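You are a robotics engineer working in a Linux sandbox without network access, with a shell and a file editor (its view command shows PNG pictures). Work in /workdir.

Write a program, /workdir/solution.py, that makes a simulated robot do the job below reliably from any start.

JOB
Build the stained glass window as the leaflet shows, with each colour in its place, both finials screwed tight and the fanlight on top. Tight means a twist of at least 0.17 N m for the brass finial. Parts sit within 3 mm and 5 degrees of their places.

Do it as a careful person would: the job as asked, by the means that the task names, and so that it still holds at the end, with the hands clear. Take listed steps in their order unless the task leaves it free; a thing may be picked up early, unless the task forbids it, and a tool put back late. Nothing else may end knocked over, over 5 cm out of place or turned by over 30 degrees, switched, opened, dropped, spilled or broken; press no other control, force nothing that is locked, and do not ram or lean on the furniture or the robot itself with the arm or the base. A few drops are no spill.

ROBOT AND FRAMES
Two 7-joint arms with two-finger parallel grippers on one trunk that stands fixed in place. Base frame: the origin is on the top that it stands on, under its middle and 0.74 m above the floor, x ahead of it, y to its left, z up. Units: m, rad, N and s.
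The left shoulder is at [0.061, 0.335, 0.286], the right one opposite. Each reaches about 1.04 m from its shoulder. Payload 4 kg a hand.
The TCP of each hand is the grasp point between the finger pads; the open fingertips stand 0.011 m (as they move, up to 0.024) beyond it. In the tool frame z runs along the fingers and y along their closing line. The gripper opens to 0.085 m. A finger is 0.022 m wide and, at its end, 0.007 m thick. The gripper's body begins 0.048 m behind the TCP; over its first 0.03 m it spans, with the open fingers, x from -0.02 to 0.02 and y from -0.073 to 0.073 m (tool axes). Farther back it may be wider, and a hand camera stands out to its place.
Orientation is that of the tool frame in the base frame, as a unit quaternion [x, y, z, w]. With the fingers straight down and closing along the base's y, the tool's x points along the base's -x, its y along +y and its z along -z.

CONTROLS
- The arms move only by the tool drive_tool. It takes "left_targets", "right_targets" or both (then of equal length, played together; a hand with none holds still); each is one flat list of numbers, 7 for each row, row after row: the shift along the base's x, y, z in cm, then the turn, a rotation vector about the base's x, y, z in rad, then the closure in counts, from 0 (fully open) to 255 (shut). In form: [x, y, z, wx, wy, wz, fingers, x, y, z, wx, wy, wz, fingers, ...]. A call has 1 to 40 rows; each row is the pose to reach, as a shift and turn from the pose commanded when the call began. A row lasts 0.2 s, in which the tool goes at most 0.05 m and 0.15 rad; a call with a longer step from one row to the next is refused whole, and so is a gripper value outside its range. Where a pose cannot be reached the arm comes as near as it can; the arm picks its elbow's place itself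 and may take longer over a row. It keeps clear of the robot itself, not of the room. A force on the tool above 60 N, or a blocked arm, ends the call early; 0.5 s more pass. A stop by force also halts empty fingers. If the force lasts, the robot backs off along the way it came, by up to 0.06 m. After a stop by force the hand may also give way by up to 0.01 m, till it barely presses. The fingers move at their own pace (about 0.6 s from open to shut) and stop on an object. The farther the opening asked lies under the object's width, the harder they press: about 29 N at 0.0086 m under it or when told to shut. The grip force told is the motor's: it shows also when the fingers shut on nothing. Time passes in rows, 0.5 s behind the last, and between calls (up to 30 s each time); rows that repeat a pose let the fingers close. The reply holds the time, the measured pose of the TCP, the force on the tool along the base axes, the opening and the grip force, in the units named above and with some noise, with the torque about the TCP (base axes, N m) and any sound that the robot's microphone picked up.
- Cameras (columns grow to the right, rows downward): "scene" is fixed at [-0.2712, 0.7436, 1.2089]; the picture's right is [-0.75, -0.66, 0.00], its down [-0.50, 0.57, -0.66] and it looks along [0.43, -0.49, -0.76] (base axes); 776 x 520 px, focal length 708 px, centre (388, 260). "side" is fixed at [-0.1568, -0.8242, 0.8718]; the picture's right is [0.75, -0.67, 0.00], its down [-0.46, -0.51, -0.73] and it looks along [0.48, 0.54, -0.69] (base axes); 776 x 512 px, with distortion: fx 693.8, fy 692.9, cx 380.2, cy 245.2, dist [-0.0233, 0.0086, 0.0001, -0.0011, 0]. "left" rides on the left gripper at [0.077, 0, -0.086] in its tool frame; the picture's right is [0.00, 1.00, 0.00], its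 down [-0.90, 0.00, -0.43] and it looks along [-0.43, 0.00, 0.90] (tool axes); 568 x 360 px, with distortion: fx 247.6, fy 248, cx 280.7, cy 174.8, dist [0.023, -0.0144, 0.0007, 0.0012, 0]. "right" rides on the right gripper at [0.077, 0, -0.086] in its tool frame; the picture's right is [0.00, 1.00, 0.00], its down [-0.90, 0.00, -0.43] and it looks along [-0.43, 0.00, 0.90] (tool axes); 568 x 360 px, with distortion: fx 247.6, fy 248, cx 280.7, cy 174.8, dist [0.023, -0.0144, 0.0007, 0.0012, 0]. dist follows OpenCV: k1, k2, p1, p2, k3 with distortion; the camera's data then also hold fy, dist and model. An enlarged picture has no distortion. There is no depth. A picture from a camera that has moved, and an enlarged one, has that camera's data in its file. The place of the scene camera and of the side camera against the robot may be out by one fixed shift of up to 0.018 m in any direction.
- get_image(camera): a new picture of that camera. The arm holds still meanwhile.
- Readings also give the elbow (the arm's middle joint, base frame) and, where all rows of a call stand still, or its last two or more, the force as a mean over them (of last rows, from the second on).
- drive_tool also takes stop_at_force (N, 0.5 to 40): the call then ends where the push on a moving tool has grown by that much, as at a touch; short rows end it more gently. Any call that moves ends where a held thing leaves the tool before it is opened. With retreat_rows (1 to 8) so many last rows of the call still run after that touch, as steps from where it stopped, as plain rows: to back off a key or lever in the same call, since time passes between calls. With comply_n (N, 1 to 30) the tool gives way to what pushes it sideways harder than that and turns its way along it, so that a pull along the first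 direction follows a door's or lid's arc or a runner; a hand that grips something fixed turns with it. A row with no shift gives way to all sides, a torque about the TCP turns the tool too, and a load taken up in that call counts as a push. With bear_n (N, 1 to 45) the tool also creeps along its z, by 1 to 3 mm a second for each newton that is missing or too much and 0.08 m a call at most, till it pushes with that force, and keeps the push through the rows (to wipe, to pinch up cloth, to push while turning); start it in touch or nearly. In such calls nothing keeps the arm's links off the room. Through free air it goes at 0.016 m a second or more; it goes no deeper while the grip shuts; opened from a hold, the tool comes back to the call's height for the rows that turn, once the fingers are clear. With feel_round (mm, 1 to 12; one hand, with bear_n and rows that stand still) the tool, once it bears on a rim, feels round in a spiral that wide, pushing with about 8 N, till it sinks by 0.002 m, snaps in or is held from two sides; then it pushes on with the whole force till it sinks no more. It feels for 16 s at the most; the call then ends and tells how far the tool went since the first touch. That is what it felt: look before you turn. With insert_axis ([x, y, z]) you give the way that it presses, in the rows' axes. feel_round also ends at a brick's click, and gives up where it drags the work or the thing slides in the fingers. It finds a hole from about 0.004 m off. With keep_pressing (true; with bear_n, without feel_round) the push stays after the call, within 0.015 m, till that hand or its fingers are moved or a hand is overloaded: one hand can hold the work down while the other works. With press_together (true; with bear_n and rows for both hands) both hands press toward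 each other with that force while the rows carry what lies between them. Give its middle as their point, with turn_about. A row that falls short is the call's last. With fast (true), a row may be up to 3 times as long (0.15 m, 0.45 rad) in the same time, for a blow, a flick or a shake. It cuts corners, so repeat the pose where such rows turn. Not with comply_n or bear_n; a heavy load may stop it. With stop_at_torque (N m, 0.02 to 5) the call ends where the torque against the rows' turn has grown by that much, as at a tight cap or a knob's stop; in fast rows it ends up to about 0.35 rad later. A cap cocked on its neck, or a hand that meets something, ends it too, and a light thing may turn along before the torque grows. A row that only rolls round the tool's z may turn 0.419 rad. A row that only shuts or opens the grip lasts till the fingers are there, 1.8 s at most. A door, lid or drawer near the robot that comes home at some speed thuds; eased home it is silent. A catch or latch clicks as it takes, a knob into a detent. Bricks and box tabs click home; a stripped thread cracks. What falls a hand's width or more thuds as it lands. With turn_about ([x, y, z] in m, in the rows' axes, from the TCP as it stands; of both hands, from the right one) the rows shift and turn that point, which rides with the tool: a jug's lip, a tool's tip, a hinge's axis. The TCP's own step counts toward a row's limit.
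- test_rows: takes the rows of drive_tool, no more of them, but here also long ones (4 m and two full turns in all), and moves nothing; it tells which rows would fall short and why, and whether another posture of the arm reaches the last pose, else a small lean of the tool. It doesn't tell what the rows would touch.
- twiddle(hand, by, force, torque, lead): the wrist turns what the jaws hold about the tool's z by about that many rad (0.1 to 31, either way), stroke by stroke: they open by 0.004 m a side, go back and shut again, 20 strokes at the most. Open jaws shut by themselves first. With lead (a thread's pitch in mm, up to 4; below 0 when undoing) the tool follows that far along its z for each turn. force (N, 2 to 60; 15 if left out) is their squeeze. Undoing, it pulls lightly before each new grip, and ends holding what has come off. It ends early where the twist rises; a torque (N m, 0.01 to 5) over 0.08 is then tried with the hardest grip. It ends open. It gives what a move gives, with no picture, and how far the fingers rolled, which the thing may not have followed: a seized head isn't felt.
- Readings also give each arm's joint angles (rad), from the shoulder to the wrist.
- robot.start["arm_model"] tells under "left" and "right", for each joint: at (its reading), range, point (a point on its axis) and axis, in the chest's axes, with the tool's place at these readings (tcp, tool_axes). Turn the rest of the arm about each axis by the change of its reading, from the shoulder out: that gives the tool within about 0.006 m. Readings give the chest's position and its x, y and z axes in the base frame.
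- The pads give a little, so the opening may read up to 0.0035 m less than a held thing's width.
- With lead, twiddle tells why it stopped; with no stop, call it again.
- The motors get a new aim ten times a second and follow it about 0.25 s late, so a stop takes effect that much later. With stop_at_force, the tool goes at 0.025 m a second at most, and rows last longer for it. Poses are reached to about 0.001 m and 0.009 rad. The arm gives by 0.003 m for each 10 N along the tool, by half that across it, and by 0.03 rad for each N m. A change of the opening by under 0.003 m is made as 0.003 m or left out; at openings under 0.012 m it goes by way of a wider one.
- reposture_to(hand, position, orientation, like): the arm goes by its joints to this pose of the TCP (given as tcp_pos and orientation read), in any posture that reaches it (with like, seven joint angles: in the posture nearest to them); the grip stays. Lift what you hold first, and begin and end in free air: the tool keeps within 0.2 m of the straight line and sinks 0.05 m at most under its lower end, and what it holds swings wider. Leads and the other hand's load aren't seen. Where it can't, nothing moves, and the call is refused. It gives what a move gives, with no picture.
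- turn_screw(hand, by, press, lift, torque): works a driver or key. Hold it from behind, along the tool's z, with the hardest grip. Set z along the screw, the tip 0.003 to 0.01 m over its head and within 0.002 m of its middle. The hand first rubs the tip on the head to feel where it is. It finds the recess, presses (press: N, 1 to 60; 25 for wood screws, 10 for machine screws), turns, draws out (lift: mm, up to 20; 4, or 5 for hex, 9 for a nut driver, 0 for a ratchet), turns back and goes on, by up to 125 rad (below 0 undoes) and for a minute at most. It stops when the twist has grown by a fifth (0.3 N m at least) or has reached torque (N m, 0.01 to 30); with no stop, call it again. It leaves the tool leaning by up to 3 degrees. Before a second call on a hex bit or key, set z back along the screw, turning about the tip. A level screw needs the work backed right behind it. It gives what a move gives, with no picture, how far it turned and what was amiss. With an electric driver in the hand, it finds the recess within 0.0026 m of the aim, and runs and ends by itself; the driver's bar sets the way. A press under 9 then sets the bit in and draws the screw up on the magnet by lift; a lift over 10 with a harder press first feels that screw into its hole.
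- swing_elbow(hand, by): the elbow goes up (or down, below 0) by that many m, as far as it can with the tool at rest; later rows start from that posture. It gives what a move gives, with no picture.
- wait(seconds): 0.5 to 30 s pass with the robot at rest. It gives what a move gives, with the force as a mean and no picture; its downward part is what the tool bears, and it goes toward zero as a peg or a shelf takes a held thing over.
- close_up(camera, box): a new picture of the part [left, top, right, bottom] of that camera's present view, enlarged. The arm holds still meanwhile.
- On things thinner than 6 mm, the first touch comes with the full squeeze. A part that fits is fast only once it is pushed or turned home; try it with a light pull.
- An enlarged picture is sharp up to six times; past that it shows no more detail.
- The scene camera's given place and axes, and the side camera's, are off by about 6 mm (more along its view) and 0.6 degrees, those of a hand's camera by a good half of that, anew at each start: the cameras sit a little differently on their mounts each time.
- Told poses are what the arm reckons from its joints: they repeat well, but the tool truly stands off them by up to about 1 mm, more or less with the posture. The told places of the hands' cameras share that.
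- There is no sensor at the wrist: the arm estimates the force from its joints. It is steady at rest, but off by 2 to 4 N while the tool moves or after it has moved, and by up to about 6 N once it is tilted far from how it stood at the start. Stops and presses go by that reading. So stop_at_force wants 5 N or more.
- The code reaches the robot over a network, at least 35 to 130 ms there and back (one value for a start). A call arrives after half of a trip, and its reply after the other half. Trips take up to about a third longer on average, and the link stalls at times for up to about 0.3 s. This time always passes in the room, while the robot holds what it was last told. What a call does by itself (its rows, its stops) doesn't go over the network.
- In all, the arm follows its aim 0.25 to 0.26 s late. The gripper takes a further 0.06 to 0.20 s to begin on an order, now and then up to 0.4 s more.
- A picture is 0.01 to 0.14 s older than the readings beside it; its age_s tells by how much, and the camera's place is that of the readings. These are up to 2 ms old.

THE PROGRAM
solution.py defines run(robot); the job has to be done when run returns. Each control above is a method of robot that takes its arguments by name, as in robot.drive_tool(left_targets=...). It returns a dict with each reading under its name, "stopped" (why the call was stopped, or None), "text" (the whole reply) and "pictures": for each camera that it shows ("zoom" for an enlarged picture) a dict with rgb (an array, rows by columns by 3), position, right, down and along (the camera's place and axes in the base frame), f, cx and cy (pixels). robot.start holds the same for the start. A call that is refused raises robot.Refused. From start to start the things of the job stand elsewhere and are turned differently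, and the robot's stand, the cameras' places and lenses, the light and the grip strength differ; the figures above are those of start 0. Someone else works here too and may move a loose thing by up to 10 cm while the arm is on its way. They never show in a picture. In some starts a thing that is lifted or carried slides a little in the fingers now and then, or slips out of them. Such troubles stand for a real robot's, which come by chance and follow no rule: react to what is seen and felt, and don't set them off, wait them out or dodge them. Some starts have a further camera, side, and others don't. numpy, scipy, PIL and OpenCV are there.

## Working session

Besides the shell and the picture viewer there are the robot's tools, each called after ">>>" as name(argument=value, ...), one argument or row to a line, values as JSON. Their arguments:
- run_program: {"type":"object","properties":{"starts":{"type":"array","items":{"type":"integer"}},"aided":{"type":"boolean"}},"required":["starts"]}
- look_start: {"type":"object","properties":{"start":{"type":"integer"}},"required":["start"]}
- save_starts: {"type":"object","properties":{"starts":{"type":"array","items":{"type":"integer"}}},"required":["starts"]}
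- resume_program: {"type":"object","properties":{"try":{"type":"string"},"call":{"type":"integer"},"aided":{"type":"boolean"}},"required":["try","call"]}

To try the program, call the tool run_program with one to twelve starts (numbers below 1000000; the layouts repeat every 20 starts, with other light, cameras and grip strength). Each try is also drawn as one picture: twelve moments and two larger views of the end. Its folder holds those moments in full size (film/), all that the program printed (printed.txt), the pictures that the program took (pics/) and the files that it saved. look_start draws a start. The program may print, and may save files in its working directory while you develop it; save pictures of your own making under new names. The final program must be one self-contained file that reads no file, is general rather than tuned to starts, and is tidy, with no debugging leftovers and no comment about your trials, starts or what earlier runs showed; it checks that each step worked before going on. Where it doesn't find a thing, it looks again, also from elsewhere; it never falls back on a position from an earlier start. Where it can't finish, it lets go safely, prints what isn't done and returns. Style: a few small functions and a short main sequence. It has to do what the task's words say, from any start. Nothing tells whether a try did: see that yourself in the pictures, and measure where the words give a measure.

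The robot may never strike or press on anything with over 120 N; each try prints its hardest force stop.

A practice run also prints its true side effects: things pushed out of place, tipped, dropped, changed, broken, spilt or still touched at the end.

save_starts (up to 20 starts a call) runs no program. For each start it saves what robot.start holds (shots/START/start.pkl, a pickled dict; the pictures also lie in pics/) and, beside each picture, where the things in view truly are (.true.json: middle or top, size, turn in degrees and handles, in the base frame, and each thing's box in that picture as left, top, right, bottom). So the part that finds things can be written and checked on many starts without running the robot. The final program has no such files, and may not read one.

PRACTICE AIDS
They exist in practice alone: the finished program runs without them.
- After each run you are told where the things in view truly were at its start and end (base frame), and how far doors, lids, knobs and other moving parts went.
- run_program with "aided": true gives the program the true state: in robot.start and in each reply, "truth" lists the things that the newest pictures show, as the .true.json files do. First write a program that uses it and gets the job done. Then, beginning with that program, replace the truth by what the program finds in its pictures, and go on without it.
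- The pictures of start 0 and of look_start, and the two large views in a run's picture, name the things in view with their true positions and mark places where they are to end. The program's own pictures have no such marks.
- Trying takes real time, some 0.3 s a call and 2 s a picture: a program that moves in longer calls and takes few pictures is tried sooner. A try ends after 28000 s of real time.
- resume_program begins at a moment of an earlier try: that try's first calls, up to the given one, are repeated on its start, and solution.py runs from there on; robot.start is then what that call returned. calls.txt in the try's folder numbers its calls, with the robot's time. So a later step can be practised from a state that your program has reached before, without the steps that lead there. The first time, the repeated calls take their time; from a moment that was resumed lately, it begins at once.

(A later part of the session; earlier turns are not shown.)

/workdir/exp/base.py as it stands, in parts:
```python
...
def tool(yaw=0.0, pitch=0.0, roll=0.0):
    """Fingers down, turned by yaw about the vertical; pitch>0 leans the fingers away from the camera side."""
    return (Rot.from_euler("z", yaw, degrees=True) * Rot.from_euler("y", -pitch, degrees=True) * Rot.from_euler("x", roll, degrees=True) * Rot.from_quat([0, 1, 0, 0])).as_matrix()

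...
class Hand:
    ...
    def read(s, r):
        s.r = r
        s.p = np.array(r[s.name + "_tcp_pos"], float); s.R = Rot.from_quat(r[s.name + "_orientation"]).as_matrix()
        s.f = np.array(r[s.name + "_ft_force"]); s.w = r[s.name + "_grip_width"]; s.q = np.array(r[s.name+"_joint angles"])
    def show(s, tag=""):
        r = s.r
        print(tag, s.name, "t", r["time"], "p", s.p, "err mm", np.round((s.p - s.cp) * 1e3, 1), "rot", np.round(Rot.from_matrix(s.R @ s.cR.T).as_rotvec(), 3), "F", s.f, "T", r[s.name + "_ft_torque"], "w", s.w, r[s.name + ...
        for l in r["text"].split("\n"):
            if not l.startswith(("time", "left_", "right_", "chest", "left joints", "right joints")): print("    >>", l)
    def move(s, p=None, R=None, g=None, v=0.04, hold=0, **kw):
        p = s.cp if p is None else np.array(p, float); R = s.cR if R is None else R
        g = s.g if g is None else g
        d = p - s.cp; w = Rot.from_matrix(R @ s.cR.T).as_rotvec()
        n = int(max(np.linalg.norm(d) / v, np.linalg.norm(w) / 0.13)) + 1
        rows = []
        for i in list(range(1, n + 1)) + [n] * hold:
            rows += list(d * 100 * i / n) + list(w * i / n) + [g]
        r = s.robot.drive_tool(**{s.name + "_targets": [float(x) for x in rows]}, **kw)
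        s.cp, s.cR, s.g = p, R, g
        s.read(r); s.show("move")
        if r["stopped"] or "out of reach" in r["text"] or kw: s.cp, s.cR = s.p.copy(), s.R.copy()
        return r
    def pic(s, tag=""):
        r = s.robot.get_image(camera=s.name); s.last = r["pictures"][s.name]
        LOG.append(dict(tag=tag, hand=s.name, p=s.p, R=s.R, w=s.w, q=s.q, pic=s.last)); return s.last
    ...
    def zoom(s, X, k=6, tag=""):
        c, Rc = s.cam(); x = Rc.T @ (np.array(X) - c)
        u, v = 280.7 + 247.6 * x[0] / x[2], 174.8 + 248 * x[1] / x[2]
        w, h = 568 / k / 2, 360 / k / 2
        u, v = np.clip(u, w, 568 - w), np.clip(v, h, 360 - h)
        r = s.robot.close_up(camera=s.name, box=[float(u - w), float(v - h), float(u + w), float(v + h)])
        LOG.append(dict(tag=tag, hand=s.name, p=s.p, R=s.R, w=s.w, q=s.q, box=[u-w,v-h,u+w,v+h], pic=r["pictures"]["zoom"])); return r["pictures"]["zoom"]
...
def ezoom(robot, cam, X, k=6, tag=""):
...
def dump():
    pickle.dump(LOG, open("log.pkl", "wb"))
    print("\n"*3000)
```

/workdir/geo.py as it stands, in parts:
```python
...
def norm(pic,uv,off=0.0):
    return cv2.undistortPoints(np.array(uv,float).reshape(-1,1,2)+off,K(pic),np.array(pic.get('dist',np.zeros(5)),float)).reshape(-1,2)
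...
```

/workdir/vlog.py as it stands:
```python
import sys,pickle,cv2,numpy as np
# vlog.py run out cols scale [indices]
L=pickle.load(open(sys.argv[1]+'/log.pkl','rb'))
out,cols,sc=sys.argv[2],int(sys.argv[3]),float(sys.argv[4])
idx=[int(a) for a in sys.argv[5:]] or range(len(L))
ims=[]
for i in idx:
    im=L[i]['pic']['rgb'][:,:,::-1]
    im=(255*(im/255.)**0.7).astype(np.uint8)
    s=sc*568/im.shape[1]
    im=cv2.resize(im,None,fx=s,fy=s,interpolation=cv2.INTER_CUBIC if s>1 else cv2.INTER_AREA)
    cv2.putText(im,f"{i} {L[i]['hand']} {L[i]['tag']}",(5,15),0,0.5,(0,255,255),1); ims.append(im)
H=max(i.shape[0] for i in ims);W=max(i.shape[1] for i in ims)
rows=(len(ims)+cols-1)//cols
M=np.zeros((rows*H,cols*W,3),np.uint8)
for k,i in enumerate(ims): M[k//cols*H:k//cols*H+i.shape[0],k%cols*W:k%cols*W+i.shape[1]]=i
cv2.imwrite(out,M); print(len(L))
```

```bash
cd /workdir; grep -v '^$' runs/006_start0/printed.txt | cut -c1-220 | sed -n '8,50p' | sed 's/ q \[.*\] stopped/ /' ; python3 vlog.py runs/006_start0 tmp/a.png 3 1 0 1 2 3 4 5 6 7 8
```

```text
move right t 15.8 p [ 0.308  -0.72    0.4004] err mm [0.  0.  0.4] rot [0.003 0.006 0.003] F [ 0.5 -0.8 -0.5] T [0.23, -0.05, -0.11] w 0.0852 0.1  None
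move right t 19.1 p [ 0.3498 -0.3497  0.4001] err mm [-0.2  0.3  0.1] rot [-0.006  0.004  0.006] F [0.  1.8 0. ] T [-0.24, -0.04, 0.1] w 0.0852 0.1  None
move right t 21.9 p [ 0.2801 -0.12    0.3001] err mm [0.1 0.  0.1] rot [-0.002  0.    -0.001] F [ 3.1  0.3 -1.1] T [0.08, 0.24, 0.08] w 0.0852 0.1  None
move right t 22.7 p [ 0.2782 -0.1055  0.2771] err mm [  18.2 -115.5  187.1] rot [-0.45   0.31  -0.002] F [0.9 1.2 0. ] T [-0.04, -0.06, -0.04] w 0.0852 0.0  Non
    >> right hand out of reach, approached as far as the arm can: row 1 (row 1: joint 4 at its end (1 is at the shoulder); short by 0.008 m and 0.017 rad)
move left t 25.1 p [0.3299 0.0884 0.2698] err mm [-0.1  0.4 -0.2] rot [-0.001  0.003 -0.   ] F [ 0.6 -1.   0.1] T [0.03, 0.13, -0.03] w 0.018 28.8  None
move left t 28.3 p [0.3302 0.0883 0.2697] err mm [ 0.2  0.3 -0.3] rot [-0.003 -0.004  0.   ] F [ 1.4 -1.   0.5] T [-0.06, 0.15, 0.04] w 0.018 28.8  None
move left t 30.0 p [0.3302 0.0884 0.2695] err mm [ 0.2  0.4 -0.5] rot [0.    0.003 0.   ] F [ 0.8 -0.6 -0.9] T [-0.03, 0.13, -0.06] w 0.018 28.4  None
move left t 30.9 p [0.3921 0.089  0.2698] err mm [ 1.4  0.2 -0.2] rot [ 0.     0.003 -0.001] F [ 2.3 -0.1 -1.2] T [-0.16, 0.29, 0.02] w 0.018 28.5  None
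move left t 32.1 p [0.391  0.0893 0.1994] err mm [ 0.3  0.5 -0.6] rot [ 0.     0.003 -0.001] F [ 1.7 -1.6  0.2] T [0.05, 0.37, -0.01] w 0.018 28.7  None
OFFSET 0 0
move left t 33.2 p [0.391  0.0892 0.1968] err mm [ 0.3  0.4 -0.2] rot [ 0.     0.003 -0.001] F [1.7 0.1 0. ] T [-0.03, 0.26, 0.2] w 0.018 28.4  None
move left t 35.5 p [0.391  0.089  0.1702] err mm [0.3 0.2 4.2] rot [ 0.001  0.001 -0.001] F [ 1.1 -1.2  0.3] T [0.29, 0.31, 0.27] w 0.018 28.8  stopped in row 7
    >> stopped in row 7 (left hand): the force on the tool changed by as much as was asked; the commanded pose now lies on the row's line, as far along as the tool got
move left t 36.4 p [0.3912 0.0893 0.1972] err mm [0.2 0.3 0.2] rot [-0.001  0.001  0.   ] F [ 2.6 -1.4 -1.8] T [0.18, 0.37, -0.15] w 0.018 28.8  None
OFFSET 0.002 0
move left t 37.4 p [0.3924 0.0891 0.1971] err mm [-0.3  0.3  0.1] rot [ 0.     0.003 -0.001] F [ 2.2 -1.6 -0.9] T [0.12, 0.4, -0.05] w 0.018 28.7  None
move left t 39.6 p [0.3918 0.0893 0.1701] err mm [-0.9  0.5  4.1] rot [-0.004  0.001 -0.003] F [0.6 0.1 1.5] T [-0.04, 0.49, 0.28] w 0.018 28.8  stopped in row 
    >> stopped in row 7 (left hand): the force on the tool changed by as much as was asked; the commanded pose now lies on the row's line, as far along as the tool got
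move left t 40.4 p [0.3921 0.0891 0.1971] err mm [ 0.3 -0.2  0.1] rot [ 0.001 -0.004  0.   ] F [ 1.2 -0.4 -0.6] T [-0.05, 0.33, -0.04] w 0.018 27.7  None
OFFSET 0 0.002
move left t 41.4 p [0.391  0.0901 0.1968] err mm [ 0.3 -0.7 -0.2] rot [-0.004 -0.001 -0.003] F [ 0.6 -0.3 -0.7] T [0.03, 0.2, 0.0] w 0.018 29.1  None
move left t 43.6 p [0.3913 0.0895 0.1701] err mm [ 0.6 -1.3  4.1] rot [-0.001  0.001  0.006] F [ 0.2  0.2 -0.4] T [-0.25, 0.15, 0.12] w 0.018 28.6  stopped in r
    >> stopped in row 7 (left hand): the force on the tool changed by as much as was asked; the commanded pose now lies on the row's line, as far along as the tool got
move left t 44.5 p [0.3914 0.0911 0.197 ] err mm [0.1 1.6 0. ] rot [ 0.004 -0.007  0.   ] F [ 2.8 -0.6 -0.5] T [0.07, 0.52, -0.11] w 0.018 28.9  None
OFFSET -0.003 -0.003
move left t 45.5 p [0.3877 0.0867 0.1969] err mm [ 0.   0.9 -0.1] rot [ 0.001 -0.007 -0.003] F [ 2.2 -1.3  0.2] T [0.09, 0.44, 0.03] w 0.018 28.1  None
move left t 47.6 p [0.388  0.0867 0.1714] err mm [0.3 0.9 5.4] rot [ 0.007 -0.016 -0.003] F [ 1.2 -0.8  0. ] T [0.14, 0.16, 0.11] w 0.018 28.9  stopped in row 7
    >> stopped in row 7 (left hand): the force on the tool changed by as much as was asked; the commanded pose now lies on the row's line, as far along as the tool got
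move left t 48.5 p [0.3873 0.0865 0.1976] err mm [-0.7 -0.2  0.6] rot [0.    0.014 0.   ] F [ 0.7 -0.8 -0.9] T [-0.04, 0.18, -0.24] w 0.018 28.3  None
OFFSET 0 0
move left t 49.4 p [0.3901 0.0888 0.1974] err mm [-0.6  0.   0.4] rot [-0.004  0.01  -0.003] F [ 1.4 -0.3  0.3] T [0.01, 0.34, 0.02] w 0.018 28.7  None
move left t 51.7 p [0.3914 0.0889 0.1703] err mm [0.7 0.1 4.3] rot [-0.004  0.01  -0.003] F [ 3.2 -1.6 -0.1] T [0.01, 0.13, -0.01] w 0.018 28.8  stopped in row 
    >> stopped in row 7 (left hand): the force on the tool changed by as much as was asked; the commanded pose now lies on the row's line, as far along as the tool got
move left t 53.0 p [0.3901 0.0889 0.17  ] err mm [-1.3  0.  -0.3] rot [0. 0. 0.] F [ 1.3 -0.7  0. ] T [0.05, 0.24, 0.03] w 0.042 0.1  None
move left t 54.3 p [0.3909 0.089  0.2701] err mm [-0.5  0.1 -0.2] rot [-0.001 -0.001  0.   ] F [ 0.6 -0.9 -0.4] T [0.08, 0.17, -0.03] w 0.042 0.1  None
TRUTH [('oro', [0.391, 0.028, 0.103], -90.0, 0), ('gro', [0.39, 0.37, 0.102], -90.0, 0), ('gro', [0.39, 0.31, 0.102], -90.0, 0), ('gro', [0.391, 0.089, 0.1], -90.0, 0)]
11
```

View /workdir/tmp/a.png

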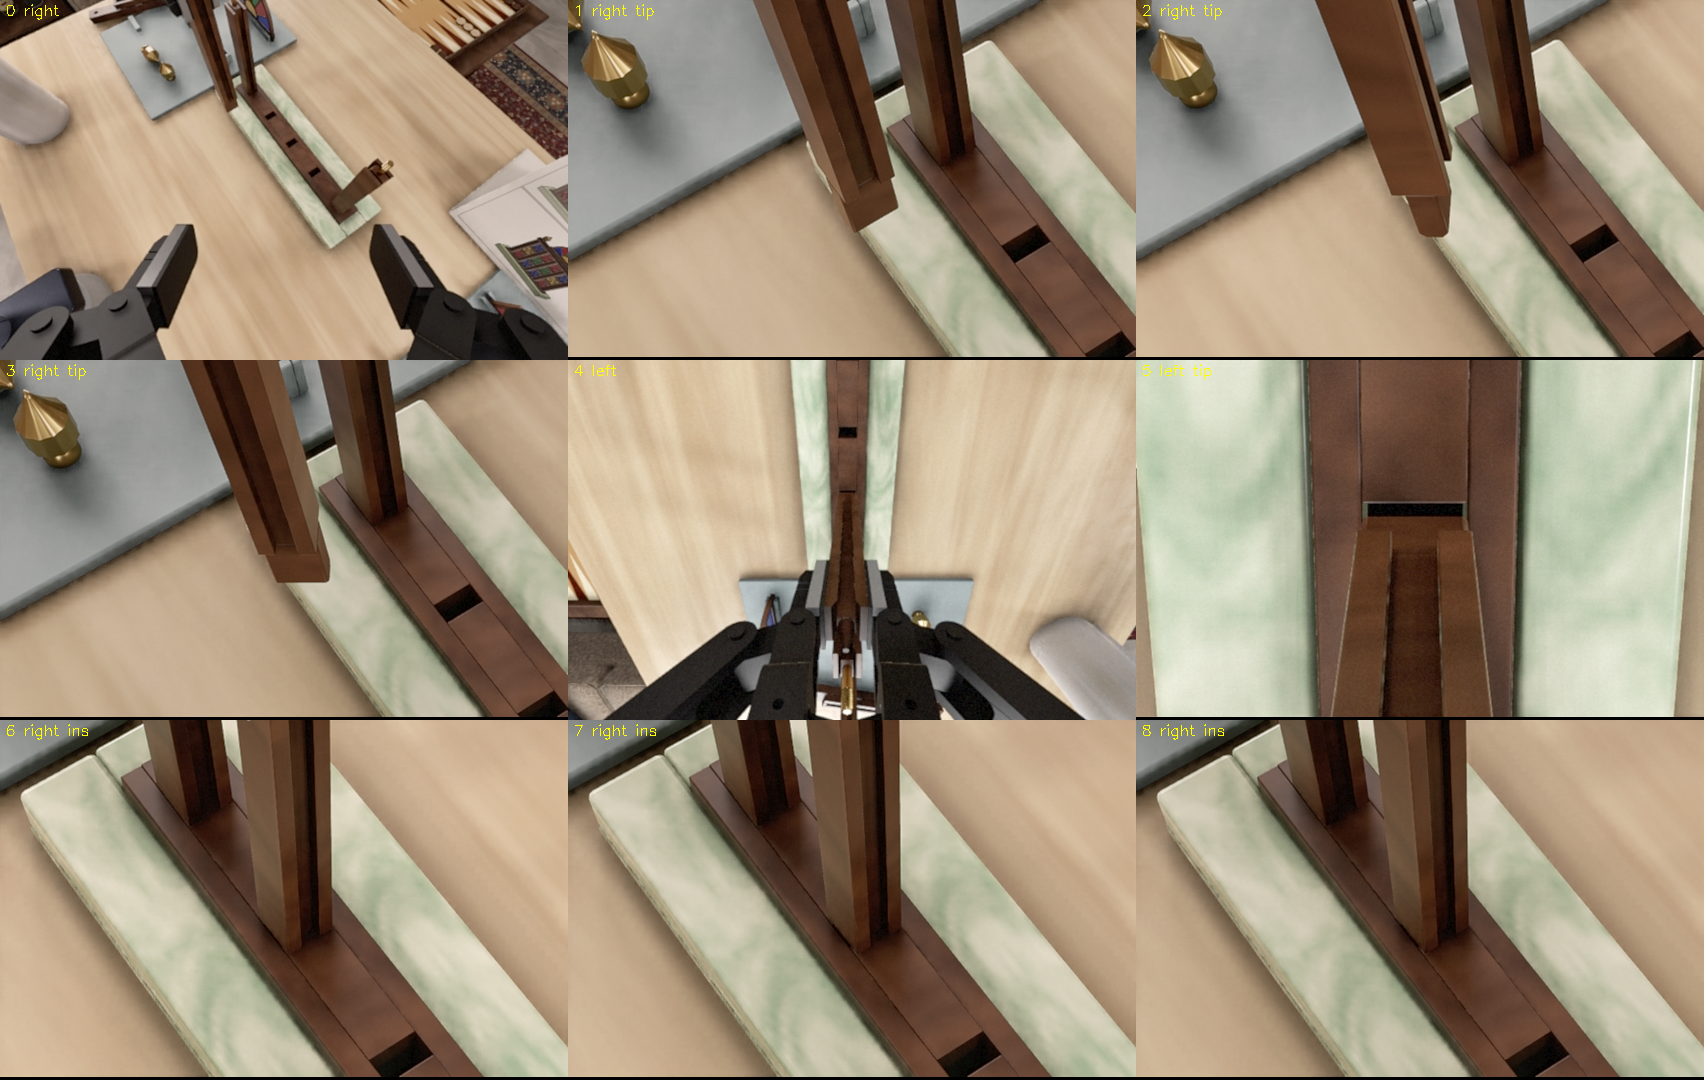

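```bash
cd /workdir; tail -3 runs/006_start0/calls.txt; cat >> exp/base.py <<'EOF'
def tr(robot, key):
    t = robot.get_image(camera="scene").get("truth")
    print("TRUTH", [(a["name"][:3], a["centre"], a["yaw"], a["tilt"]) for a in t if key(a)])
EOF
cat > exp/e4.py <<'EOF'
def run(robot):
    L, Rr = Hand(robot, "left"), Hand(robot, "right")
    Rr.move([0.33, -0.30, 0.34], tool(160)); Rr.move([0.33, -0.34, 0.30], tool(90), g=180)
    for y, k in ((0.31, 0), (0.37, -1)):
        L.move([0.39, 0.1, 0.30], tool(90), g=130)
        L.move([0.39, y, 0.30]); L.move([0.39, y, 0.170], hold=1); L.move(g=255)
        L.move([0.39, y, 0.20], v=0.01); L.move([0.39, y, 0.39])
        yy = 0.0283 + 0.0605 * k
        L.move([0.3907, yy, 0.39]); L.move([0.3907, yy, 0.197], hold=1)
        L.move([0.3907, yy, 0.166], v=0.005, stop_at_force=7)
        L.move(g=130); L.move(L.cp * [1, 1, 0] + [0, 0, 0.3])
    L.move([0.45, 0.25, 0.33], tool(130), g=0)
    L.move([0.30, 0.20, 0.22], tool(130, -45)); L.pic()
    print("PANES")
    def pane(x, y, col, z, look=False):
        Rr.move([x, y, 0.27], tool(90), g=180); Rr.move([x, y, 0.070], hold=1); Rr.move(g=255)
        if look: Rr.pic("grip")
        Rr.move([x, y, 0.09], v=0.01); Rr.move([x, y, 0.29])
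        yy = 0.0283 + 0.0605 * (1.5 - col)
        Rr.move([0.3907, yy, 0.29]); Rr.move([0.3907, yy, 0.247], hold=1)
        if look: Rr.pic("above"); Rr.zoom([0.3907, yy, 0.19], 3)
        Rr.move([0.3907, yy, z], v=0.005, stop_at_force=7)
        if look: Rr.pic("down"); L.zoom([0.39, yy, 0.19], 2); ezoom(robot, "scene", [0.39, yy, 0.19], 4); ezoom(robot, "side", [0.39, yy, 0.19], 4)
        Rr.move(g=200); Rr.move(Rr.cp * [1, 1, 0] + [0, 0, 0.27])
    pane(0.255, -0.34, 3, 0.10, True)
    pane(0.405, -0.34, 2, 0.10, True)
    pane(0.255, -0.50, 1, 0.15)
    pane(0.33, -0.50, 0, 0.15)
    pane(0.33, -0.34, 0, 0.15)
    pane(0.48, -0.42, 3, 0.15)
    pane(0.255, -0.42, 1, 0.15)
    pane(0.33, -0.42, 2, 0.15)
    pane(0.405, -0.50, 0, 0.185)
    pane(0.48, -0.50, 3, 0.185)
    pane(0.405, -0.42, 1, 0.185)
    pane(0.48, -0.34, 2, 0.185)
    Rr.move([0.33, -0.34, 0.30])
    L.pic()
    tr(robot, lambda a: True)
    dump()
EOF
cat exp/base.py exp/e4.py > solution.py
```

```text
42 53.0 s drive_tool
43 54.3 s drive_tool
44 54.4 s get_image
```

>>> resume_program(
  try="006_start0",
  call=43,
  aided=true,
)

```text
start 0: the program ran to its end; ended at 352 s after 168 calls; force stops 0; side effects: none; picture: runs/007_start0/film.png
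truly, at the start (base frame, m): orosi window frame middle [0.391, 0.028, 0.103], turned -90.0 degrees; grooved bar middle [0.39, 0.37, 0.102], turned -90.0 degrees; grooved bar middle [0.39, 0.31, 0.102], turned -90.0 degrees; grooved bar middle [0.39, 0.25, 0.102], turned -90.0 degrees; red pane middle [0.405, -0.42, 0.033], turned -90.0 degrees; blue pane middle [0.405, -0.5, 0.033], turned -90.0 degrees; blue pane middle [0.48, -0.5, 0.033], turned -90.0 degrees; red pane middle [0.48, -0.34, 0.033], turned -90.0 degrees; yellow pane middle [0.33, -0.34, 0.033], turned -90.0 degrees; green pane middle [0.255, -0.42, 0.033], turned -90.0 degrees; green pane middle [0.33, -0.42, 0.033], turned -90.0 degrees; yellow pane middle [0.48, -0.42, 0.033], turned -90.0 degrees; blue pane middle [0.405, -0.34, 0.033], turned -90.0 degrees; red pane middle [0.255, -0.34, 0.033], turned -90.0 degrees; red pane middle [0.33, -0.5, 0.033], turned -90.0 degrees; blue pane middle [0.254, -0.5, 0.033], turned -90.0 degrees
truly, at the end (base frame, m): orosi window frame middle [0.39, 0.028, 0.103], turned -90.0 degrees; grooved bar middle [0.39, -0.034, 0.1], turned -90.0 degrees; grooved bar middle [0.393, 0.034, 0.108], turned -90.0 degrees; grooved bar middle [0.39, 0.09, 0.1], turned -90.0 degrees; red pane middle [0.392, 0.068, 0.206], turned -88.0 degrees; blue pane middle [0.391, 0.12, 0.155], turned -90.0 degrees; blue pane middle [0.385, -0.064, 0.197], turned -94.0 degrees; red pane middle [0.389, -0.002, 0.105], turned -90.0 degrees; yellow pane middle [0.39, 0.12, 0.105], turned -90.0 degrees; green pane middle [0.53, 0.052, 0.003], turned -141.0 degrees; green pane middle [0.364, -0.55, 0.009], turned 78.0 degrees; yellow pane middle [0.391, -0.064, 0.055], turned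 -89.0 degrees; blue pane middle [0.392, -0.004, 0.055], turned -94.0 degrees; red pane middle [0.255, -0.338, 0.033], turned -90.0 degrees; red pane middle [0.39, 0.12, 0.055], turned -90.0 degrees; blue pane middle [0.468, -0.004, 0.003], turned 1.0 degrees
```

```bash
cd /workdir; grep -v '^$' runs/007_start0/printed.txt | cut -c1-220 | sed -n '1,62p' | sed 's/ q \[.*\] stopped/ /; s/ T \[[^]]*\]//' | cut -c1-150 ; python3 vlog.py runs/007_start0 tmp/a.png 3 1 0 1 2 3 4 5 7 8 9 10 11 12
```

```text
move right t 57.3 p [ 0.3303 -0.3005  0.3398] err mm [ 0.3 -0.5 -0.2] rot [ 0.006 -0.003 -0.001] F [1.8 1.4 1.5] w 0.0852 0.0  None
move right t 59.8 p [ 0.3304 -0.3403  0.2994] err mm [ 0.4 -0.3 -0.6] rot [ 0.001 -0.001 -0.006] F [ 2.  -0.6  0.1] w 0.0248 0.0  None
move left t 60.6 p [0.3895 0.1003 0.3002] err mm [-0.5  0.3  0.2] rot [-0.001  0.001  0.007] F [ 2.1 -1.2 -1.6] w 0.042 0.1  None
move left t 62.4 p [0.389  0.3105 0.2998] err mm [-1.   0.5 -0.2] rot [-0.003  0.003  0.007] F [ 1.9 -0.6 -0.6] w 0.042 0.0  None
move left t 64.0 p [0.3892 0.3095 0.1701] err mm [-0.8 -0.5  0.1] rot [0.    0.006 0.007] F [ 1.6 -0.6  0.1] w 0.042 0.1  None
move left t 65.1 p [0.3896 0.3097 0.1702] err mm [-0.4 -0.3  0.2] rot [0.001 0.004 0.007] F [ 2.5 -0.2 -0.9] w 0.018 29.2  None
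move left t 66.5 p [0.3894 0.3101 0.2003] err mm [-0.6  0.1  0.3] rot [0.    0.003 0.007] F [ 2.  -1.  -1.2] w 0.018 29.0  None
move left t 68.2 p [0.3893 0.3093 0.3902] err mm [-0.7 -0.7  0.2] rot [0.007 0.001 0.006] F [ 1.3 -1.  -1.2] w 0.018 28.5  None
move left t 71.2 p [0.3906 0.029  0.3899] err mm [-0.1  0.7 -0.1] rot [0.007 0.001 0.006] F [ 1.3 -0.6  0.5] w 0.018 28.5  None
move left t 73.7 p [0.3909 0.0281 0.1967] err mm [ 0.2 -0.2 -0.3] rot [0.007 0.001 0.006] F [ 1.7 -1.7 -1.5] w 0.018 28.1  None
move left t 76.1 p [0.391  0.0277 0.1692] err mm [ 0.3 -0.6  3.2] rot [0.007 0.001 0.006] F [ 1.2 -1.1 -0.3] w 0.018 28.9  stopped in row 7 (
    >> stopped in row 7 (left hand): the force on the tool changed by as much as was asked; the commanded pose now lies on the row's line, as far alon
move left t 77.2 p [0.391  0.0277 0.1692] err mm [0. 0. 0.] rot [0. 0. 0.] F [ 1.2 -1.2 -0.5] w 0.042 0.0  None
move left t 79.4 p [0.3908 0.028  0.2994] err mm [-0.2  0.3 -0.6] rot [0. 0. 0.] F [ 2.2 -1.1  0.9] w 0.042 0.0  None
move left t 80.3 p [0.389  0.1001 0.2996] err mm [-1.   0.1 -0.4] rot [-0.007  0.001 -0.006] F [ 1.2 -1.2  0.3] w 0.042 0.1  None
move left t 82.5 p [0.3898 0.3706 0.2995] err mm [-0.2  0.6 -0.5] rot [-0.007  0.001 -0.006] F [ 2.  -1.7  0.9] w 0.042 0.1  None
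move left t 84.8 p [0.3896 0.3703 0.1699] err mm [-0.4  0.3 -0.1] rot [-0.006  0.003 -0.006] F [ 1.8 -0.9 -0.5] w 0.042 0.0  None
move left t 86.0 p [0.3896 0.3703 0.1699] err mm [-0.4  0.3 -0.1] rot [-0.006  0.003 -0.006] F [ 1.7 -1.1 -0.4] w 0.018 28.9  None
move left t 87.3 p [0.3894 0.37   0.1999] err mm [-0.6  0.  -0.1] rot [-0.006  0.    -0.006] F [ 2.  -1.1 -1. ] w 0.018 28.8  None
move left t 89.0 p [0.3895 0.37   0.3902] err mm [-0.5  0.   0.2] rot [-0.006  0.003 -0.006] F [ 0.6 -0.8 -0.2] w 0.018 28.5  None
move left t 92.0 p [ 0.3899 -0.0322  0.3893] err mm [-0.8  0.  -0.7] rot [-0.004  0.001 -0.006] F [ 1.2 -0.4 -1. ] w 0.018 28.8  None
move left t 93.8 p [ 0.3898 -0.0313  0.1966] err mm [-0.9  0.9 -0.4] rot [-0.003  0.    -0.006] F [ 1.8 -1.3  0.5] w 0.018 28.7  None
move left t 95.7 p [ 0.3903 -0.0322  0.168 ] err mm [-0.4  0.   2. ] rot [-0.004  0.001 -0.006] F [ 1.9 -0.4  3.5] w 0.018 28.6  None
move left t 97.3 p [ 0.3902 -0.0322  0.1679] err mm [-0.1  0.  -0.1] rot [0. 0. 0.] F [ 2.  -1.  -0.4] w 0.042 0.0  None
move left t 98.7 p [ 0.3896 -0.0321  0.2985] err mm [-0.7  0.1 -1.5] rot [-0.001 -0.001 -0.001] F [ 2.2 -1.3 -0.5] w 0.042 0.1  None
move left t 101.6 p [0.4501 0.25   0.3278] err mm [ 0.1  0.  -2.2] rot [0.003 0.005 0.005] F [ 1.6 -1.5 -0.6] w 0.0852 0.0  None
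move left t 104.6 p [0.3249 0.2086 0.2363] err mm [24.9  8.6 16.3] rot [0.102 0.088 0.005] F [ 1.3 -2.2 -1.2] w 0.0852 0.0  None
    >> left hand out of reach, approached as far as the arm can: row 6 (row 6: joint 4 at its end (1 is at the shoulder); short by 0.005 m and 0.017 r
PANES
move right t 105.9 p [ 0.2554 -0.3398  0.2695] err mm [ 0.4  0.2 -0.5] rot [ 0.004 -0.004 -0.001] F [ 0.5  0.7 -1.2] w 0.0248 0.1  None
move right t 107.9 p [ 0.2563 -0.3404  0.1037] err mm [ 1.3 -0.4 33.7] rot [ 0.003 -0.    -0.001] F [-0.4  1.2 -0.4] w 0.0248 0.0  None
    >> right hand out of reach, approached as far as the arm can: row 6 (row 6: joint 4 at its end (1 is at the shoulder); short by 0.034 m and 0.0 ra
move right t 109.1 p [ 0.2563 -0.3404  0.1037] err mm [0. 0. 0.] rot [0. 0. 0.] F [-0.4  1.1 -0.4] w 0.0 23.2  None
move right t 110.1 p [ 0.2581 -0.3405  0.0981] err mm [ 3.1 -0.5  8.1] rot [-0.001  0.013 -0.001] F [-0.6  1.2  0.1] w 0.0 23.0  None
    >> right hand out of reach, approached as far as the arm can: row 2 (row 2: joint 4 at its end (1 is at the shoulder); short by 0.008 m and 0.0 ra
move right t 111.7 p [ 0.2545 -0.34    0.2897] err mm [-0.5  0.  -0.3] rot [-0.    -0.003 -0.   ] F [-0.3  0.5  0. ] w 0.0 23.2  None
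move right t 113.9 p [ 0.3903 -0.0628  0.2894] err mm [-0.4 -0.3 -0.6] rot [-0.003  0.     0.   ] F [ 1.   0.6 -0.2] w 0.0 23.7  None
move right t 115.0 p [ 0.3907 -0.0625  0.2469] err mm [ 0.  -0.1 -0.1] rot [ 0.003 -0.    -0.   ] F [-0.1  0.4  0.1] w 0.0 24.0  None
move right t 122.1 p [ 0.3911 -0.0624  0.1039] err mm [0.4 0.1 3.9] rot [ 0.003 -0.    -0.   ] F [-0.1  0.3  0.5] w 0.0 18.7  stopped in r
    >> stopped in row 30 (right hand): the force on the tool changed by as much as was asked; the commanded pose now lies on the row's line, as far al
move right t 123.6 p [ 0.3911 -0.0623  0.1042] err mm [0.  0.1 0.3] rot [-0.001 -0.001  0.   ] F [0.1 0.2 1. ] w 0.018 0.1  None
move right t 125.3 p [ 0.3904 -0.0625  0.2704] err mm [-0.7 -0.1  0.4] rot [-0.003 -0.003  0.   ] F [ 0.6  1.  -2.2] w 0.018 0.0  None
move right t 128.1 p [ 0.4049 -0.339   0.2696] err mm [-0.1  1.  -0.4] rot [-0.003  0.     0.003] F [-1.2 -0.7  0.9] w 0.0248 0.2  None
move right t 130.0 p [ 0.404  -0.3396  0.0701] err mm [-1.   0.4  0.1] rot [-0.001  0.001  0.003] F [ 0.8 -0.2  0.6] w 0.0248 0.1  None
move right t 131.2 p [ 0.404  -0.3395  0.0701] err mm [-1.   0.5  0.1] rot [-0.001  0.001  0.003] F [ 0.5 -0.2  0.7] w 0.006 27.1  None
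move right t 132.4 p [ 0.4049 -0.3394  0.0905] err mm [-0.1  0.6  0.5] rot [-0.001  0.001  0.003] F [ 0.8  0.5 -0.7] w 0.006 27.8  None
move right t 134.1 p [ 0.4046 -0.3394  0.2903] err mm [-0.4  0.6  0.3] rot [0. 0. 0.] F [1.8 0.9 0.2] w 0.006 27.7  None
move right t 136.5 p [ 0.3901 -0.0005  0.2891] err mm [-0.6  1.5 -0.9] rot [-0.003  0.     0.003] F [ 0.   0.7 -2.4] w 0.006 27.1  None
move right t 137.7 p [ 0.3904 -0.0013  0.247 ] err mm [-0.3  0.7  0. ] rot [-0.003  0.     0.003] F [0.2 1.  0.5] w 0.006 27.7  None
move right t 144.4 p [ 0.3912 -0.0007  0.1031] err mm [0.5 1.3 3.1] rot [-0.01  -0.004  0.   ] F [-0.2  1.9  5.2] w 0.006 27.3  None
move right t 147.1 p [ 0.3905 -0.0004  0.1032] err mm [-0.7  0.3  0.1] rot [0.003 0.006 0.003] F [1.4 2.7 2. ] w 0.018 0.0  None
move right t 148.8 p [ 0.3898 -0.0017  0.2668] err mm [-1.4 -1.  -3.2] rot [ 0.008 -0.     0.   ] F [ 0.6 -0.4  0.3] w 0.018 0.0  None
move right t 152.1 p [ 0.2534 -0.501   0.2665] err mm [-1.6 -1.  -3.5] rot [ 0.011 -0.     0.001] F [0.3 0.  1.5] w 0.0248 0.0  None
move right t 154.5 p [ 0.2542 -0.5002  0.0665] err mm [-0.8 -0.2 -3.5] rot [ 0.011 -0.     0.003] F [0.9 0.9 1.1] w 0.0248 0.1  None
move right t 155.9 p [ 0.2538 -0.5007  0.0666] err mm [-1.2 -0.7 -3.4] rot [ 0.008 -0.     0.003] F [1.2 1.2 0.1] w 0.006 27.5  None
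move right t 156.9 p [ 0.2542 -0.5012  0.0862] err mm [-0.8 -1.2 -3.8] rot [ 0.011 -0.     0.003] F [0.8 0.4 1.5] w 0.006 27.3  None
move right t 158.9 p [ 0.2538 -0.501   0.2874] err mm [-1.2 -1.  -2.6] rot [ 0.01  -0.001  0.003] F [0.6 0.7 0.8] w 0.006 27.1  None
move right t 162.5 p [0.3891 0.0573 0.2865] err mm [-1.6 -1.3 -3.5] rot [0.007 0.004 0.   ] F [ 2.6 -0.1  0.6] w 0.006 27.7  None
move right t 163.6 p [0.3906 0.0569 0.2503] err mm [-0.1 -1.6  3.3] rot [ 0.023 -0.003  0.   ] F [ 1.5  0.5 12.9] w 0.006 27.1  None
move right t 164.9 p [0.3905 0.0574 0.2506] err mm [ -0.2  -1.1 100.6] rot [ 0.024 -0.004  0.   ] F [ 0.9 -0.2  5.3] w 0.006 27.5  stopped
    >> stopped in row 3 (right hand): the force on the tool changed by as much as was asked; the commanded pose now lies on the row's line, as far alo
move right t 166.2 p [0.3904 0.0571 0.2506] err mm [-0.1 -0.3  0. ] rot [0. 0. 0.] F [ 0.4  0.4 -0.1] w 0.018 0.1  None
16
```

View /workdir/tmp/a.png

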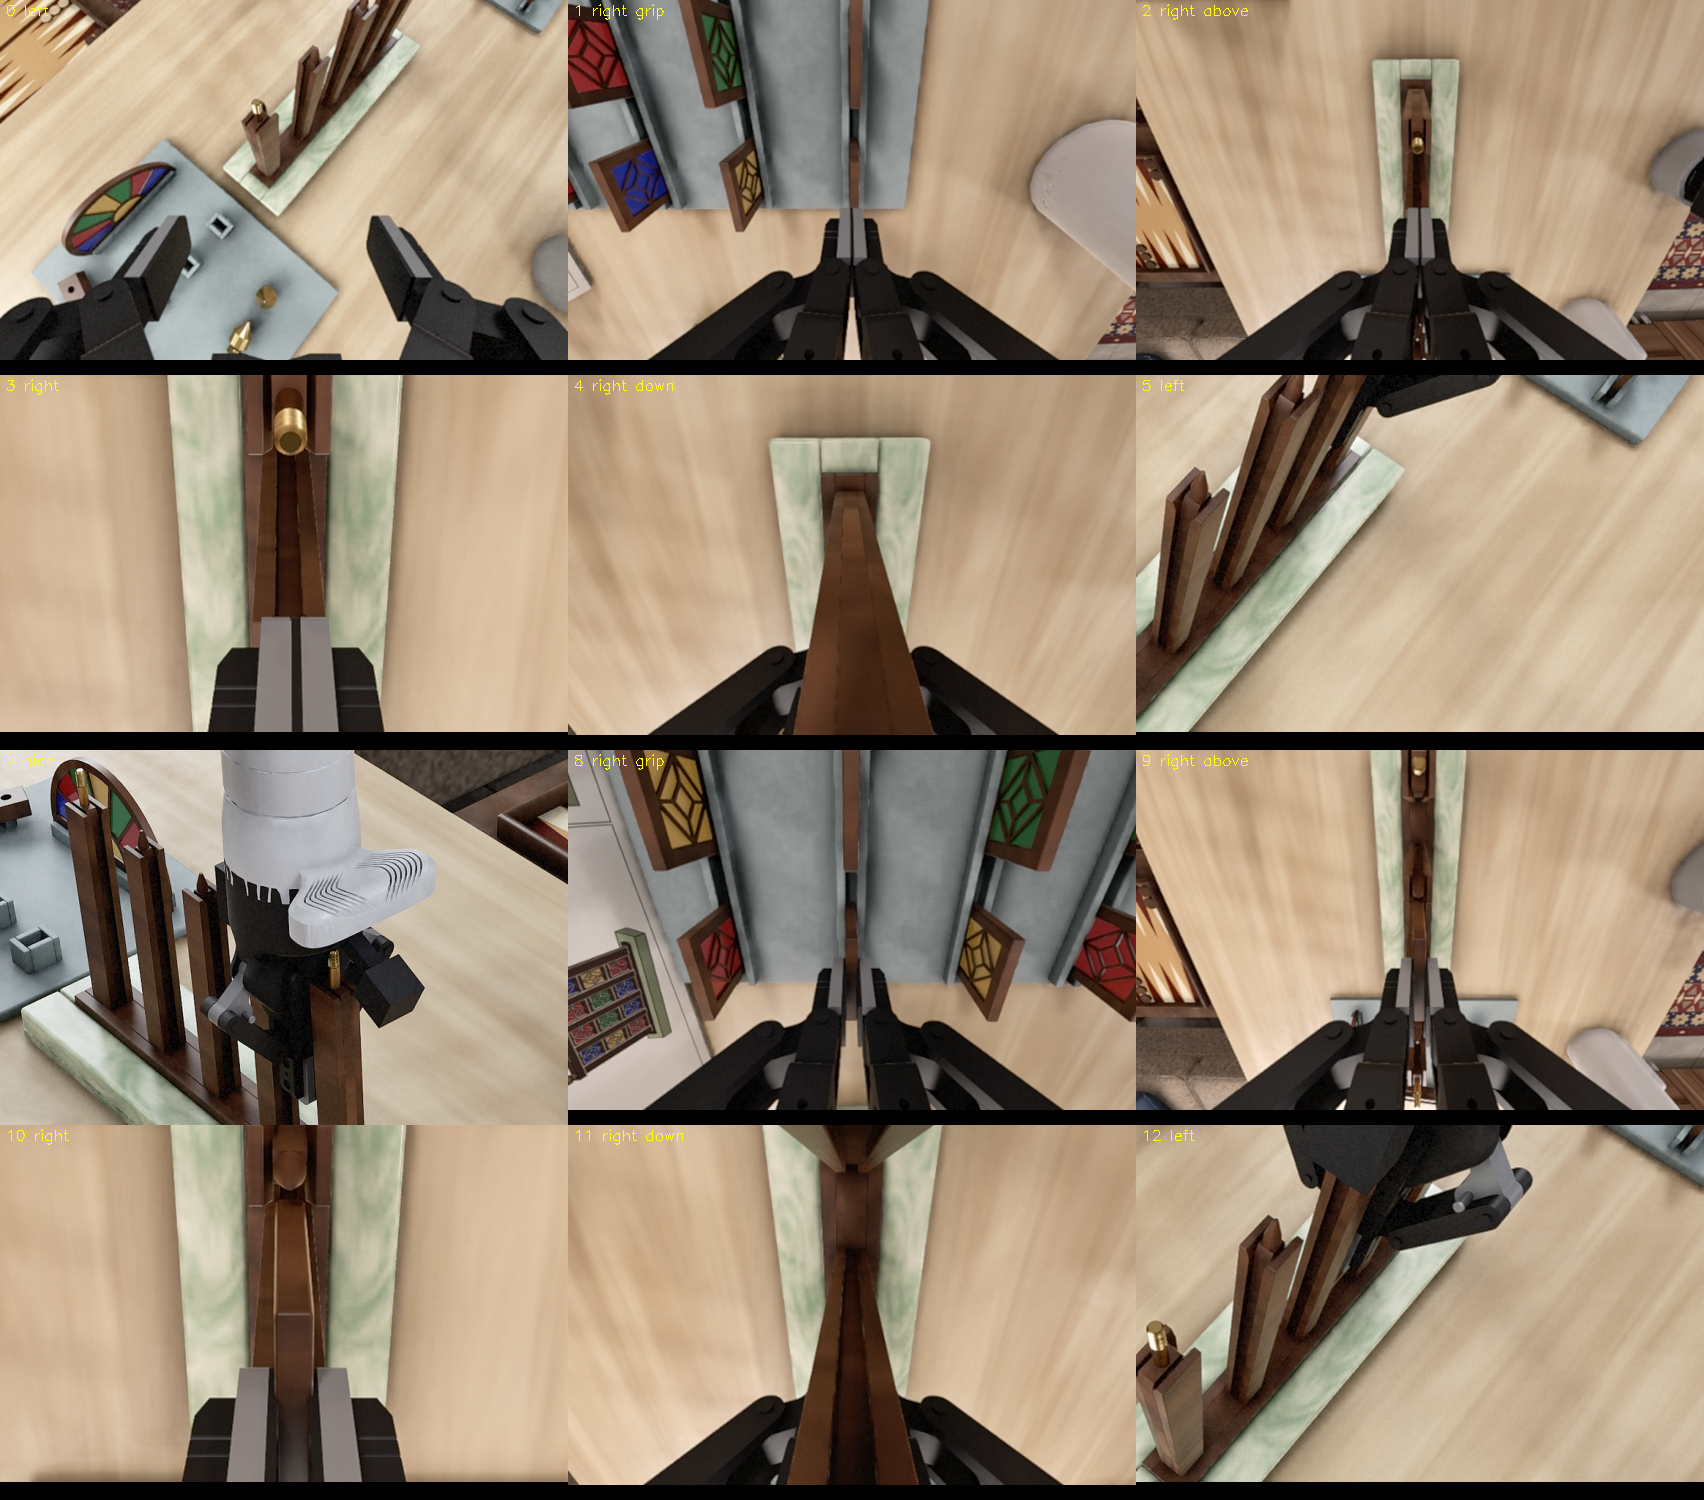

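```bash
cd /workdir; python3 - <<'EOF'
s=open('exp/base.py').read()
s=s.replace("""        d = p - s.cp; w = Rot.from_matrix(R @ s.cR.T).as_rotvec()
""","""        d = p - s.p; w = Rot.from_matrix(R @ s.R.T).as_rotvec()
        if still: d, w = d * 0, w * 0
""").replace("""        p = s.cp if p is None else""","""        still = p is None and R is None
        p = s.cp if p is None else""").replace("""s.read(r); s.show("move")
        if r["stopped"] or "out of reach" in r["text"] or kw: s.cp, s.cR = s.p.copy(), s.R.copy()
""","""s.read(r)
        if r["stopped"] or "out of reach" in r["text"] or kw or still: s.show("move")
""")
s=s.replace("    def pic(s","""    def settle(s, p, R=None, g=None, tol=0.0003):
        for i in range(5):
            s.move(p, R if R is not None else s.cR, g)
            if np.linalg.norm(s.p - s.cp) < tol and Rot.from_matrix(s.R @ s.cR.T).magnitude() < 0.004: break
        s.show("settle %d" % i)
    def by(s, d, w=(0, 0, 0), v=0.04, g=None, hold=0, n=None, **kw):
        d, w = np.array(d, float), np.array(w, float); g = s.g if g is None else g
        n = n or int(max(np.linalg.norm(d) / v, np.linalg.norm(w) / 0.13)) + 1
        rows = []
        for i in list(range(1, n + 1)) + [n] * hold:
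            rows += list(d * 100 * i / n) + list(w * i / n) + [g]
        r = s.robot.drive_tool(**{s.name + "_targets": [float(x) for x in rows]}, **kw)
        s.read(r); s.cp = s.cp + d; s.cR = Rot.from_rotvec(w).as_matrix() @ s.cR; s.g = g; s.show("by"); s.cp = s.p.copy()
        return r
    def pic(s""")
s=s.replace('''"T", r[s.name + "_ft_torque"], "w", s.w, r[s.name + "_grip_force"], "q", s.q, "stopped", r["stopped"])''','''"w", s.w, r[s.name + "_grip_force"])''')
open('exp/base.py','w').write(s)
EOF
cat > exp/e5.py <<'EOF'
def run(robot):
    L, Rr = Hand(robot, "left"), Hand(robot, "right")
    Rr.move([0.33, -0.30, 0.34], tool(160))
    for y, k in ((0.31, 0), (0.37, -1)):
        L.move([0.39, 0.1, 0.30], tool(90), g=130)
        L.move([0.39, y, 0.30]); L.settle([0.39, y, 0.170]); L.move(g=255)
        L.by([0, 0, 0.03], v=0.01); L.move([0.39, y, 0.39])
        yy = 0.0283 + 0.0605 * k
        L.move([0.3907, yy, 0.39]); L.settle([0.3907, yy, 0.197])
        L.by([0, 0, -0.031], v=0.005, stop_at_force=7)
        L.move(g=130); L.by([0, 0, 0.13])
    L.move([0.38, 0.40, 0.30], tool(90), g=0); L.pic("rail")
    L.move([0.36, 0.47, 0.18], tool(90)); L.pic("rail")
    L.zoom([0.47, 0.42, 0.025], 5); L.zoom([0.25, 0.50, 0.025], 5); L.zoom([0.36, 0.46, 0.03], 2)
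    L.move([0.38, 0.40, 0.10], tool(90)); L.pic("rail")
    L.zoom([0.46, 0.42, 0.025], 3); L.zoom([0.27, 0.49, 0.025], 4)
    L.move([0.40, 0.31, 0.13], tool(0)); L.pic("fan"); L.zoom([0.49, 0.31, 0.04], 2)
    L.move([0.49, 0.33, 0.15], tool(90)); L.pic("fan"); L.zoom([0.49, 0.28, 0.04], 2)
    L.move([0.30, 0.31, 0.12], tool(90)); L.pic("fin"); L.zoom([0.28, 0.30, 0.02], 3)
    L.move([0.33, 0.33, 0.12], tool(170)); L.pic("fin"); L.zoom([0.28, 0.30, 0.02], 3)
    L.move([0.36, 0.40, 0.2], tool(90))
    dump()
EOF
cat exp/base.py exp/e5.py > solution.py
```

```text
(no output)
```

>>> resume_program(
  try="006_start0",
  call=43,
  aided=true,
)

```text
start 0: the program ran to its end; ended at 128 s after 63 calls; force stops 0; side effects: none; picture: runs/008_start0/film.png
truly, at the start (base frame, m): orosi window frame middle [0.391, 0.028, 0.103], turned -90.0 degrees; grooved bar middle [0.39, 0.37, 0.102], turned -90.0 degrees; grooved bar middle [0.39, 0.31, 0.102], turned -90.0 degrees; grooved bar middle [0.39, 0.25, 0.102], turned -90.0 degrees; red pane middle [0.405, -0.42, 0.033], turned -90.0 degrees; blue pane middle [0.405, -0.5, 0.033], turned -90.0 degrees; blue pane middle [0.48, -0.5, 0.033], turned -90.0 degrees; red pane middle [0.48, -0.34, 0.033], turned -90.0 degrees; yellow pane middle [0.33, -0.34, 0.033], turned -90.0 degrees; green pane middle [0.255, -0.42, 0.033], turned -90.0 degrees; green pane middle [0.33, -0.42, 0.033], turned -90.0 degrees; yellow pane middle [0.48, -0.42, 0.033], turned -90.0 degrees; blue pane middle [0.405, -0.34, 0.033], turned -90.0 degrees; red pane middle [0.255, -0.34, 0.033], turned -90.0 degrees; red pane middle [0.33, -0.5, 0.033], turned -90.0 degrees; blue pane middle [0.254, -0.5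, 0.033], turned -90.0 degrees
truly, at the end (base frame, m): orosi window frame middle [0.391, 0.028, 0.103], turned -90.0 degrees; grooved bar middle [0.397, 0.28, 0.037], turned -135.0 degrees; grooved bar middle [0.391, 0.028, 0.1], turned -90.0 degrees; grooved bar middle [0.391, 0.089, 0.1], turned -90.0 degrees; red pane middle [0.405, -0.42, 0.033], turned -90.0 degrees; blue pane middle [0.405, -0.5, 0.033], turned -90.0 degrees; blue pane middle [0.48, -0.5, 0.033], turned -90.0 degrees; red pane middle [0.48, -0.34, 0.033], turned -90.0 degrees; yellow pane middle [0.33, -0.34, 0.033], turned -90.0 degrees; green pane middle [0.255, -0.42, 0.033], turned -90.0 degrees; green pane middle [0.33, -0.42, 0.033], turned -90.0 degrees; yellow pane middle [0.48, -0.42, 0.033], turned -90.0 degrees; blue pane middle [0.405, -0.34, 0.033], turned -90.0 degrees; red pane middle [0.255, -0.34, 0.033], turned -90.0 degrees; red pane middle [0.33, -0.5, 0.033], turned -90.0 degrees; blue pane middle [0.254, -0.5, 0.033], turned -90.0 degrees
```

```bash
cd /workdir; grep -v '^$' runs/008_start0/printed.txt | cut -c1-150 ; tail -1 runs/008_start0/calls.txt; python3 vlog.py runs/008_start0 tmp/a.png 3 1 1 2 3 4 5 6 7 9 11 13 14 15
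```

```text
settle 4 left t 64.6 p [0.3896 0.3096 0.1694] err mm [-0.4 -0.4 -0.6] rot [-0.    -0.003 -0.007] F [ 1.9 -0.7  0.2] w 0.042 0.1
move left t 65.7 p [0.3895 0.3097 0.1692] err mm [-0.5 -0.3 -0.8] rot [-0.    -0.003 -0.007] F [ 1.9 -0.8  0.3] w 0.018 28.6
by left t 67.1 p [0.3893 0.3096 0.1996] err mm [-0.7 -0.4 -0.4] rot [-0.    -0.003 -0.007] F [ 1.2 -1.3 -0.2] w 0.018 28.4
settle 4 left t 75.9 p [0.3903 0.0291 0.1973] err mm [-0.4  0.8  0.3] rot [-0.001 -0.001 -0.006] F [ 3.  -0.8 -1. ] w 0.018 28.6
by left t 77.9 p [0.3906 0.0284 0.1672] err mm [-0.1  0.1  1.2] rot [-0.001 -0.001 -0.006] F [ 1.8 -1.6  2.2] w 0.018 28.4
move left t 78.9 p [0.3901 0.0286 0.1662] err mm [-0.5  0.2 -1. ] rot [-0.003 -0.003 -0.006] F [ 2.4 -1.7  0.5] w 0.042 0.1
by left t 80.4 p [0.3903 0.0289 0.2967] err mm [-0.3  0.5 -0.5] rot [-0.    -0.003 -0.006] F [ 0.8 -1.6  0. ] w 0.042 0.0
settle 4 left t 89.3 p [0.3897 0.3694 0.1699] err mm [-0.3 -0.6 -0.1] rot [-0.006  0.003  0.   ] F [ 1.5 -1.2 -0.5] w 0.042 0.1
move left t 90.5 p [0.3898 0.3695 0.17  ] err mm [-0.2 -0.5  0. ] rot [-0.006  0.003  0.   ] F [ 1.5 -1.2 -0.3] w 0.018 29.2
by left t 91.9 p [0.3902 0.3693 0.2008] err mm [ 0.2 -0.7  0.8] rot [-0.006  0.003  0.   ] F [ 1.3 -0.5 -1.3] w 0.018 29.0
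move left t 95.3 p [0.3908 0.1226 0.3889] err mm [ 1.000e-01  1.548e+02 -1.100e+00] rot [ 0.007  0.004 -0.003] F [ 1.3 -1.  -1. ] w 0.0 20.8
    >> heard: thud
    >> stopped in row 7 (left hand): the held thing left the tool; the commanded pose is now the measured one
settle 4 left t 100.4 p [ 0.3911 -0.0319  0.1973] err mm [0.4 0.3 0.3] rot [0. 0. 0.] F [ 0.8 -1.5  0.1] w 0.0 20.7
by left t 102.4 p [ 0.391  -0.0321  0.1657] err mm [ 0.3  0.1 -0.3] rot [0. 0. 0.] F [ 1.6 -1.3  0.6] w 0.0 20.4
move left t 103.6 p [ 0.391  -0.0321  0.1658] err mm [0.  0.  0.1] rot [0. 0. 0.] F [ 1.7 -1.3  0.5] w 0.0416 0.0
by left t 105.7 p [ 0.3908 -0.032   0.2949] err mm [-0.2  0.1 -0.8] rot [0. 0. 0.] F [ 1.5 -0.8  0.9] w 0.0416 0.1
106 128.2 s drive_tool
16
```

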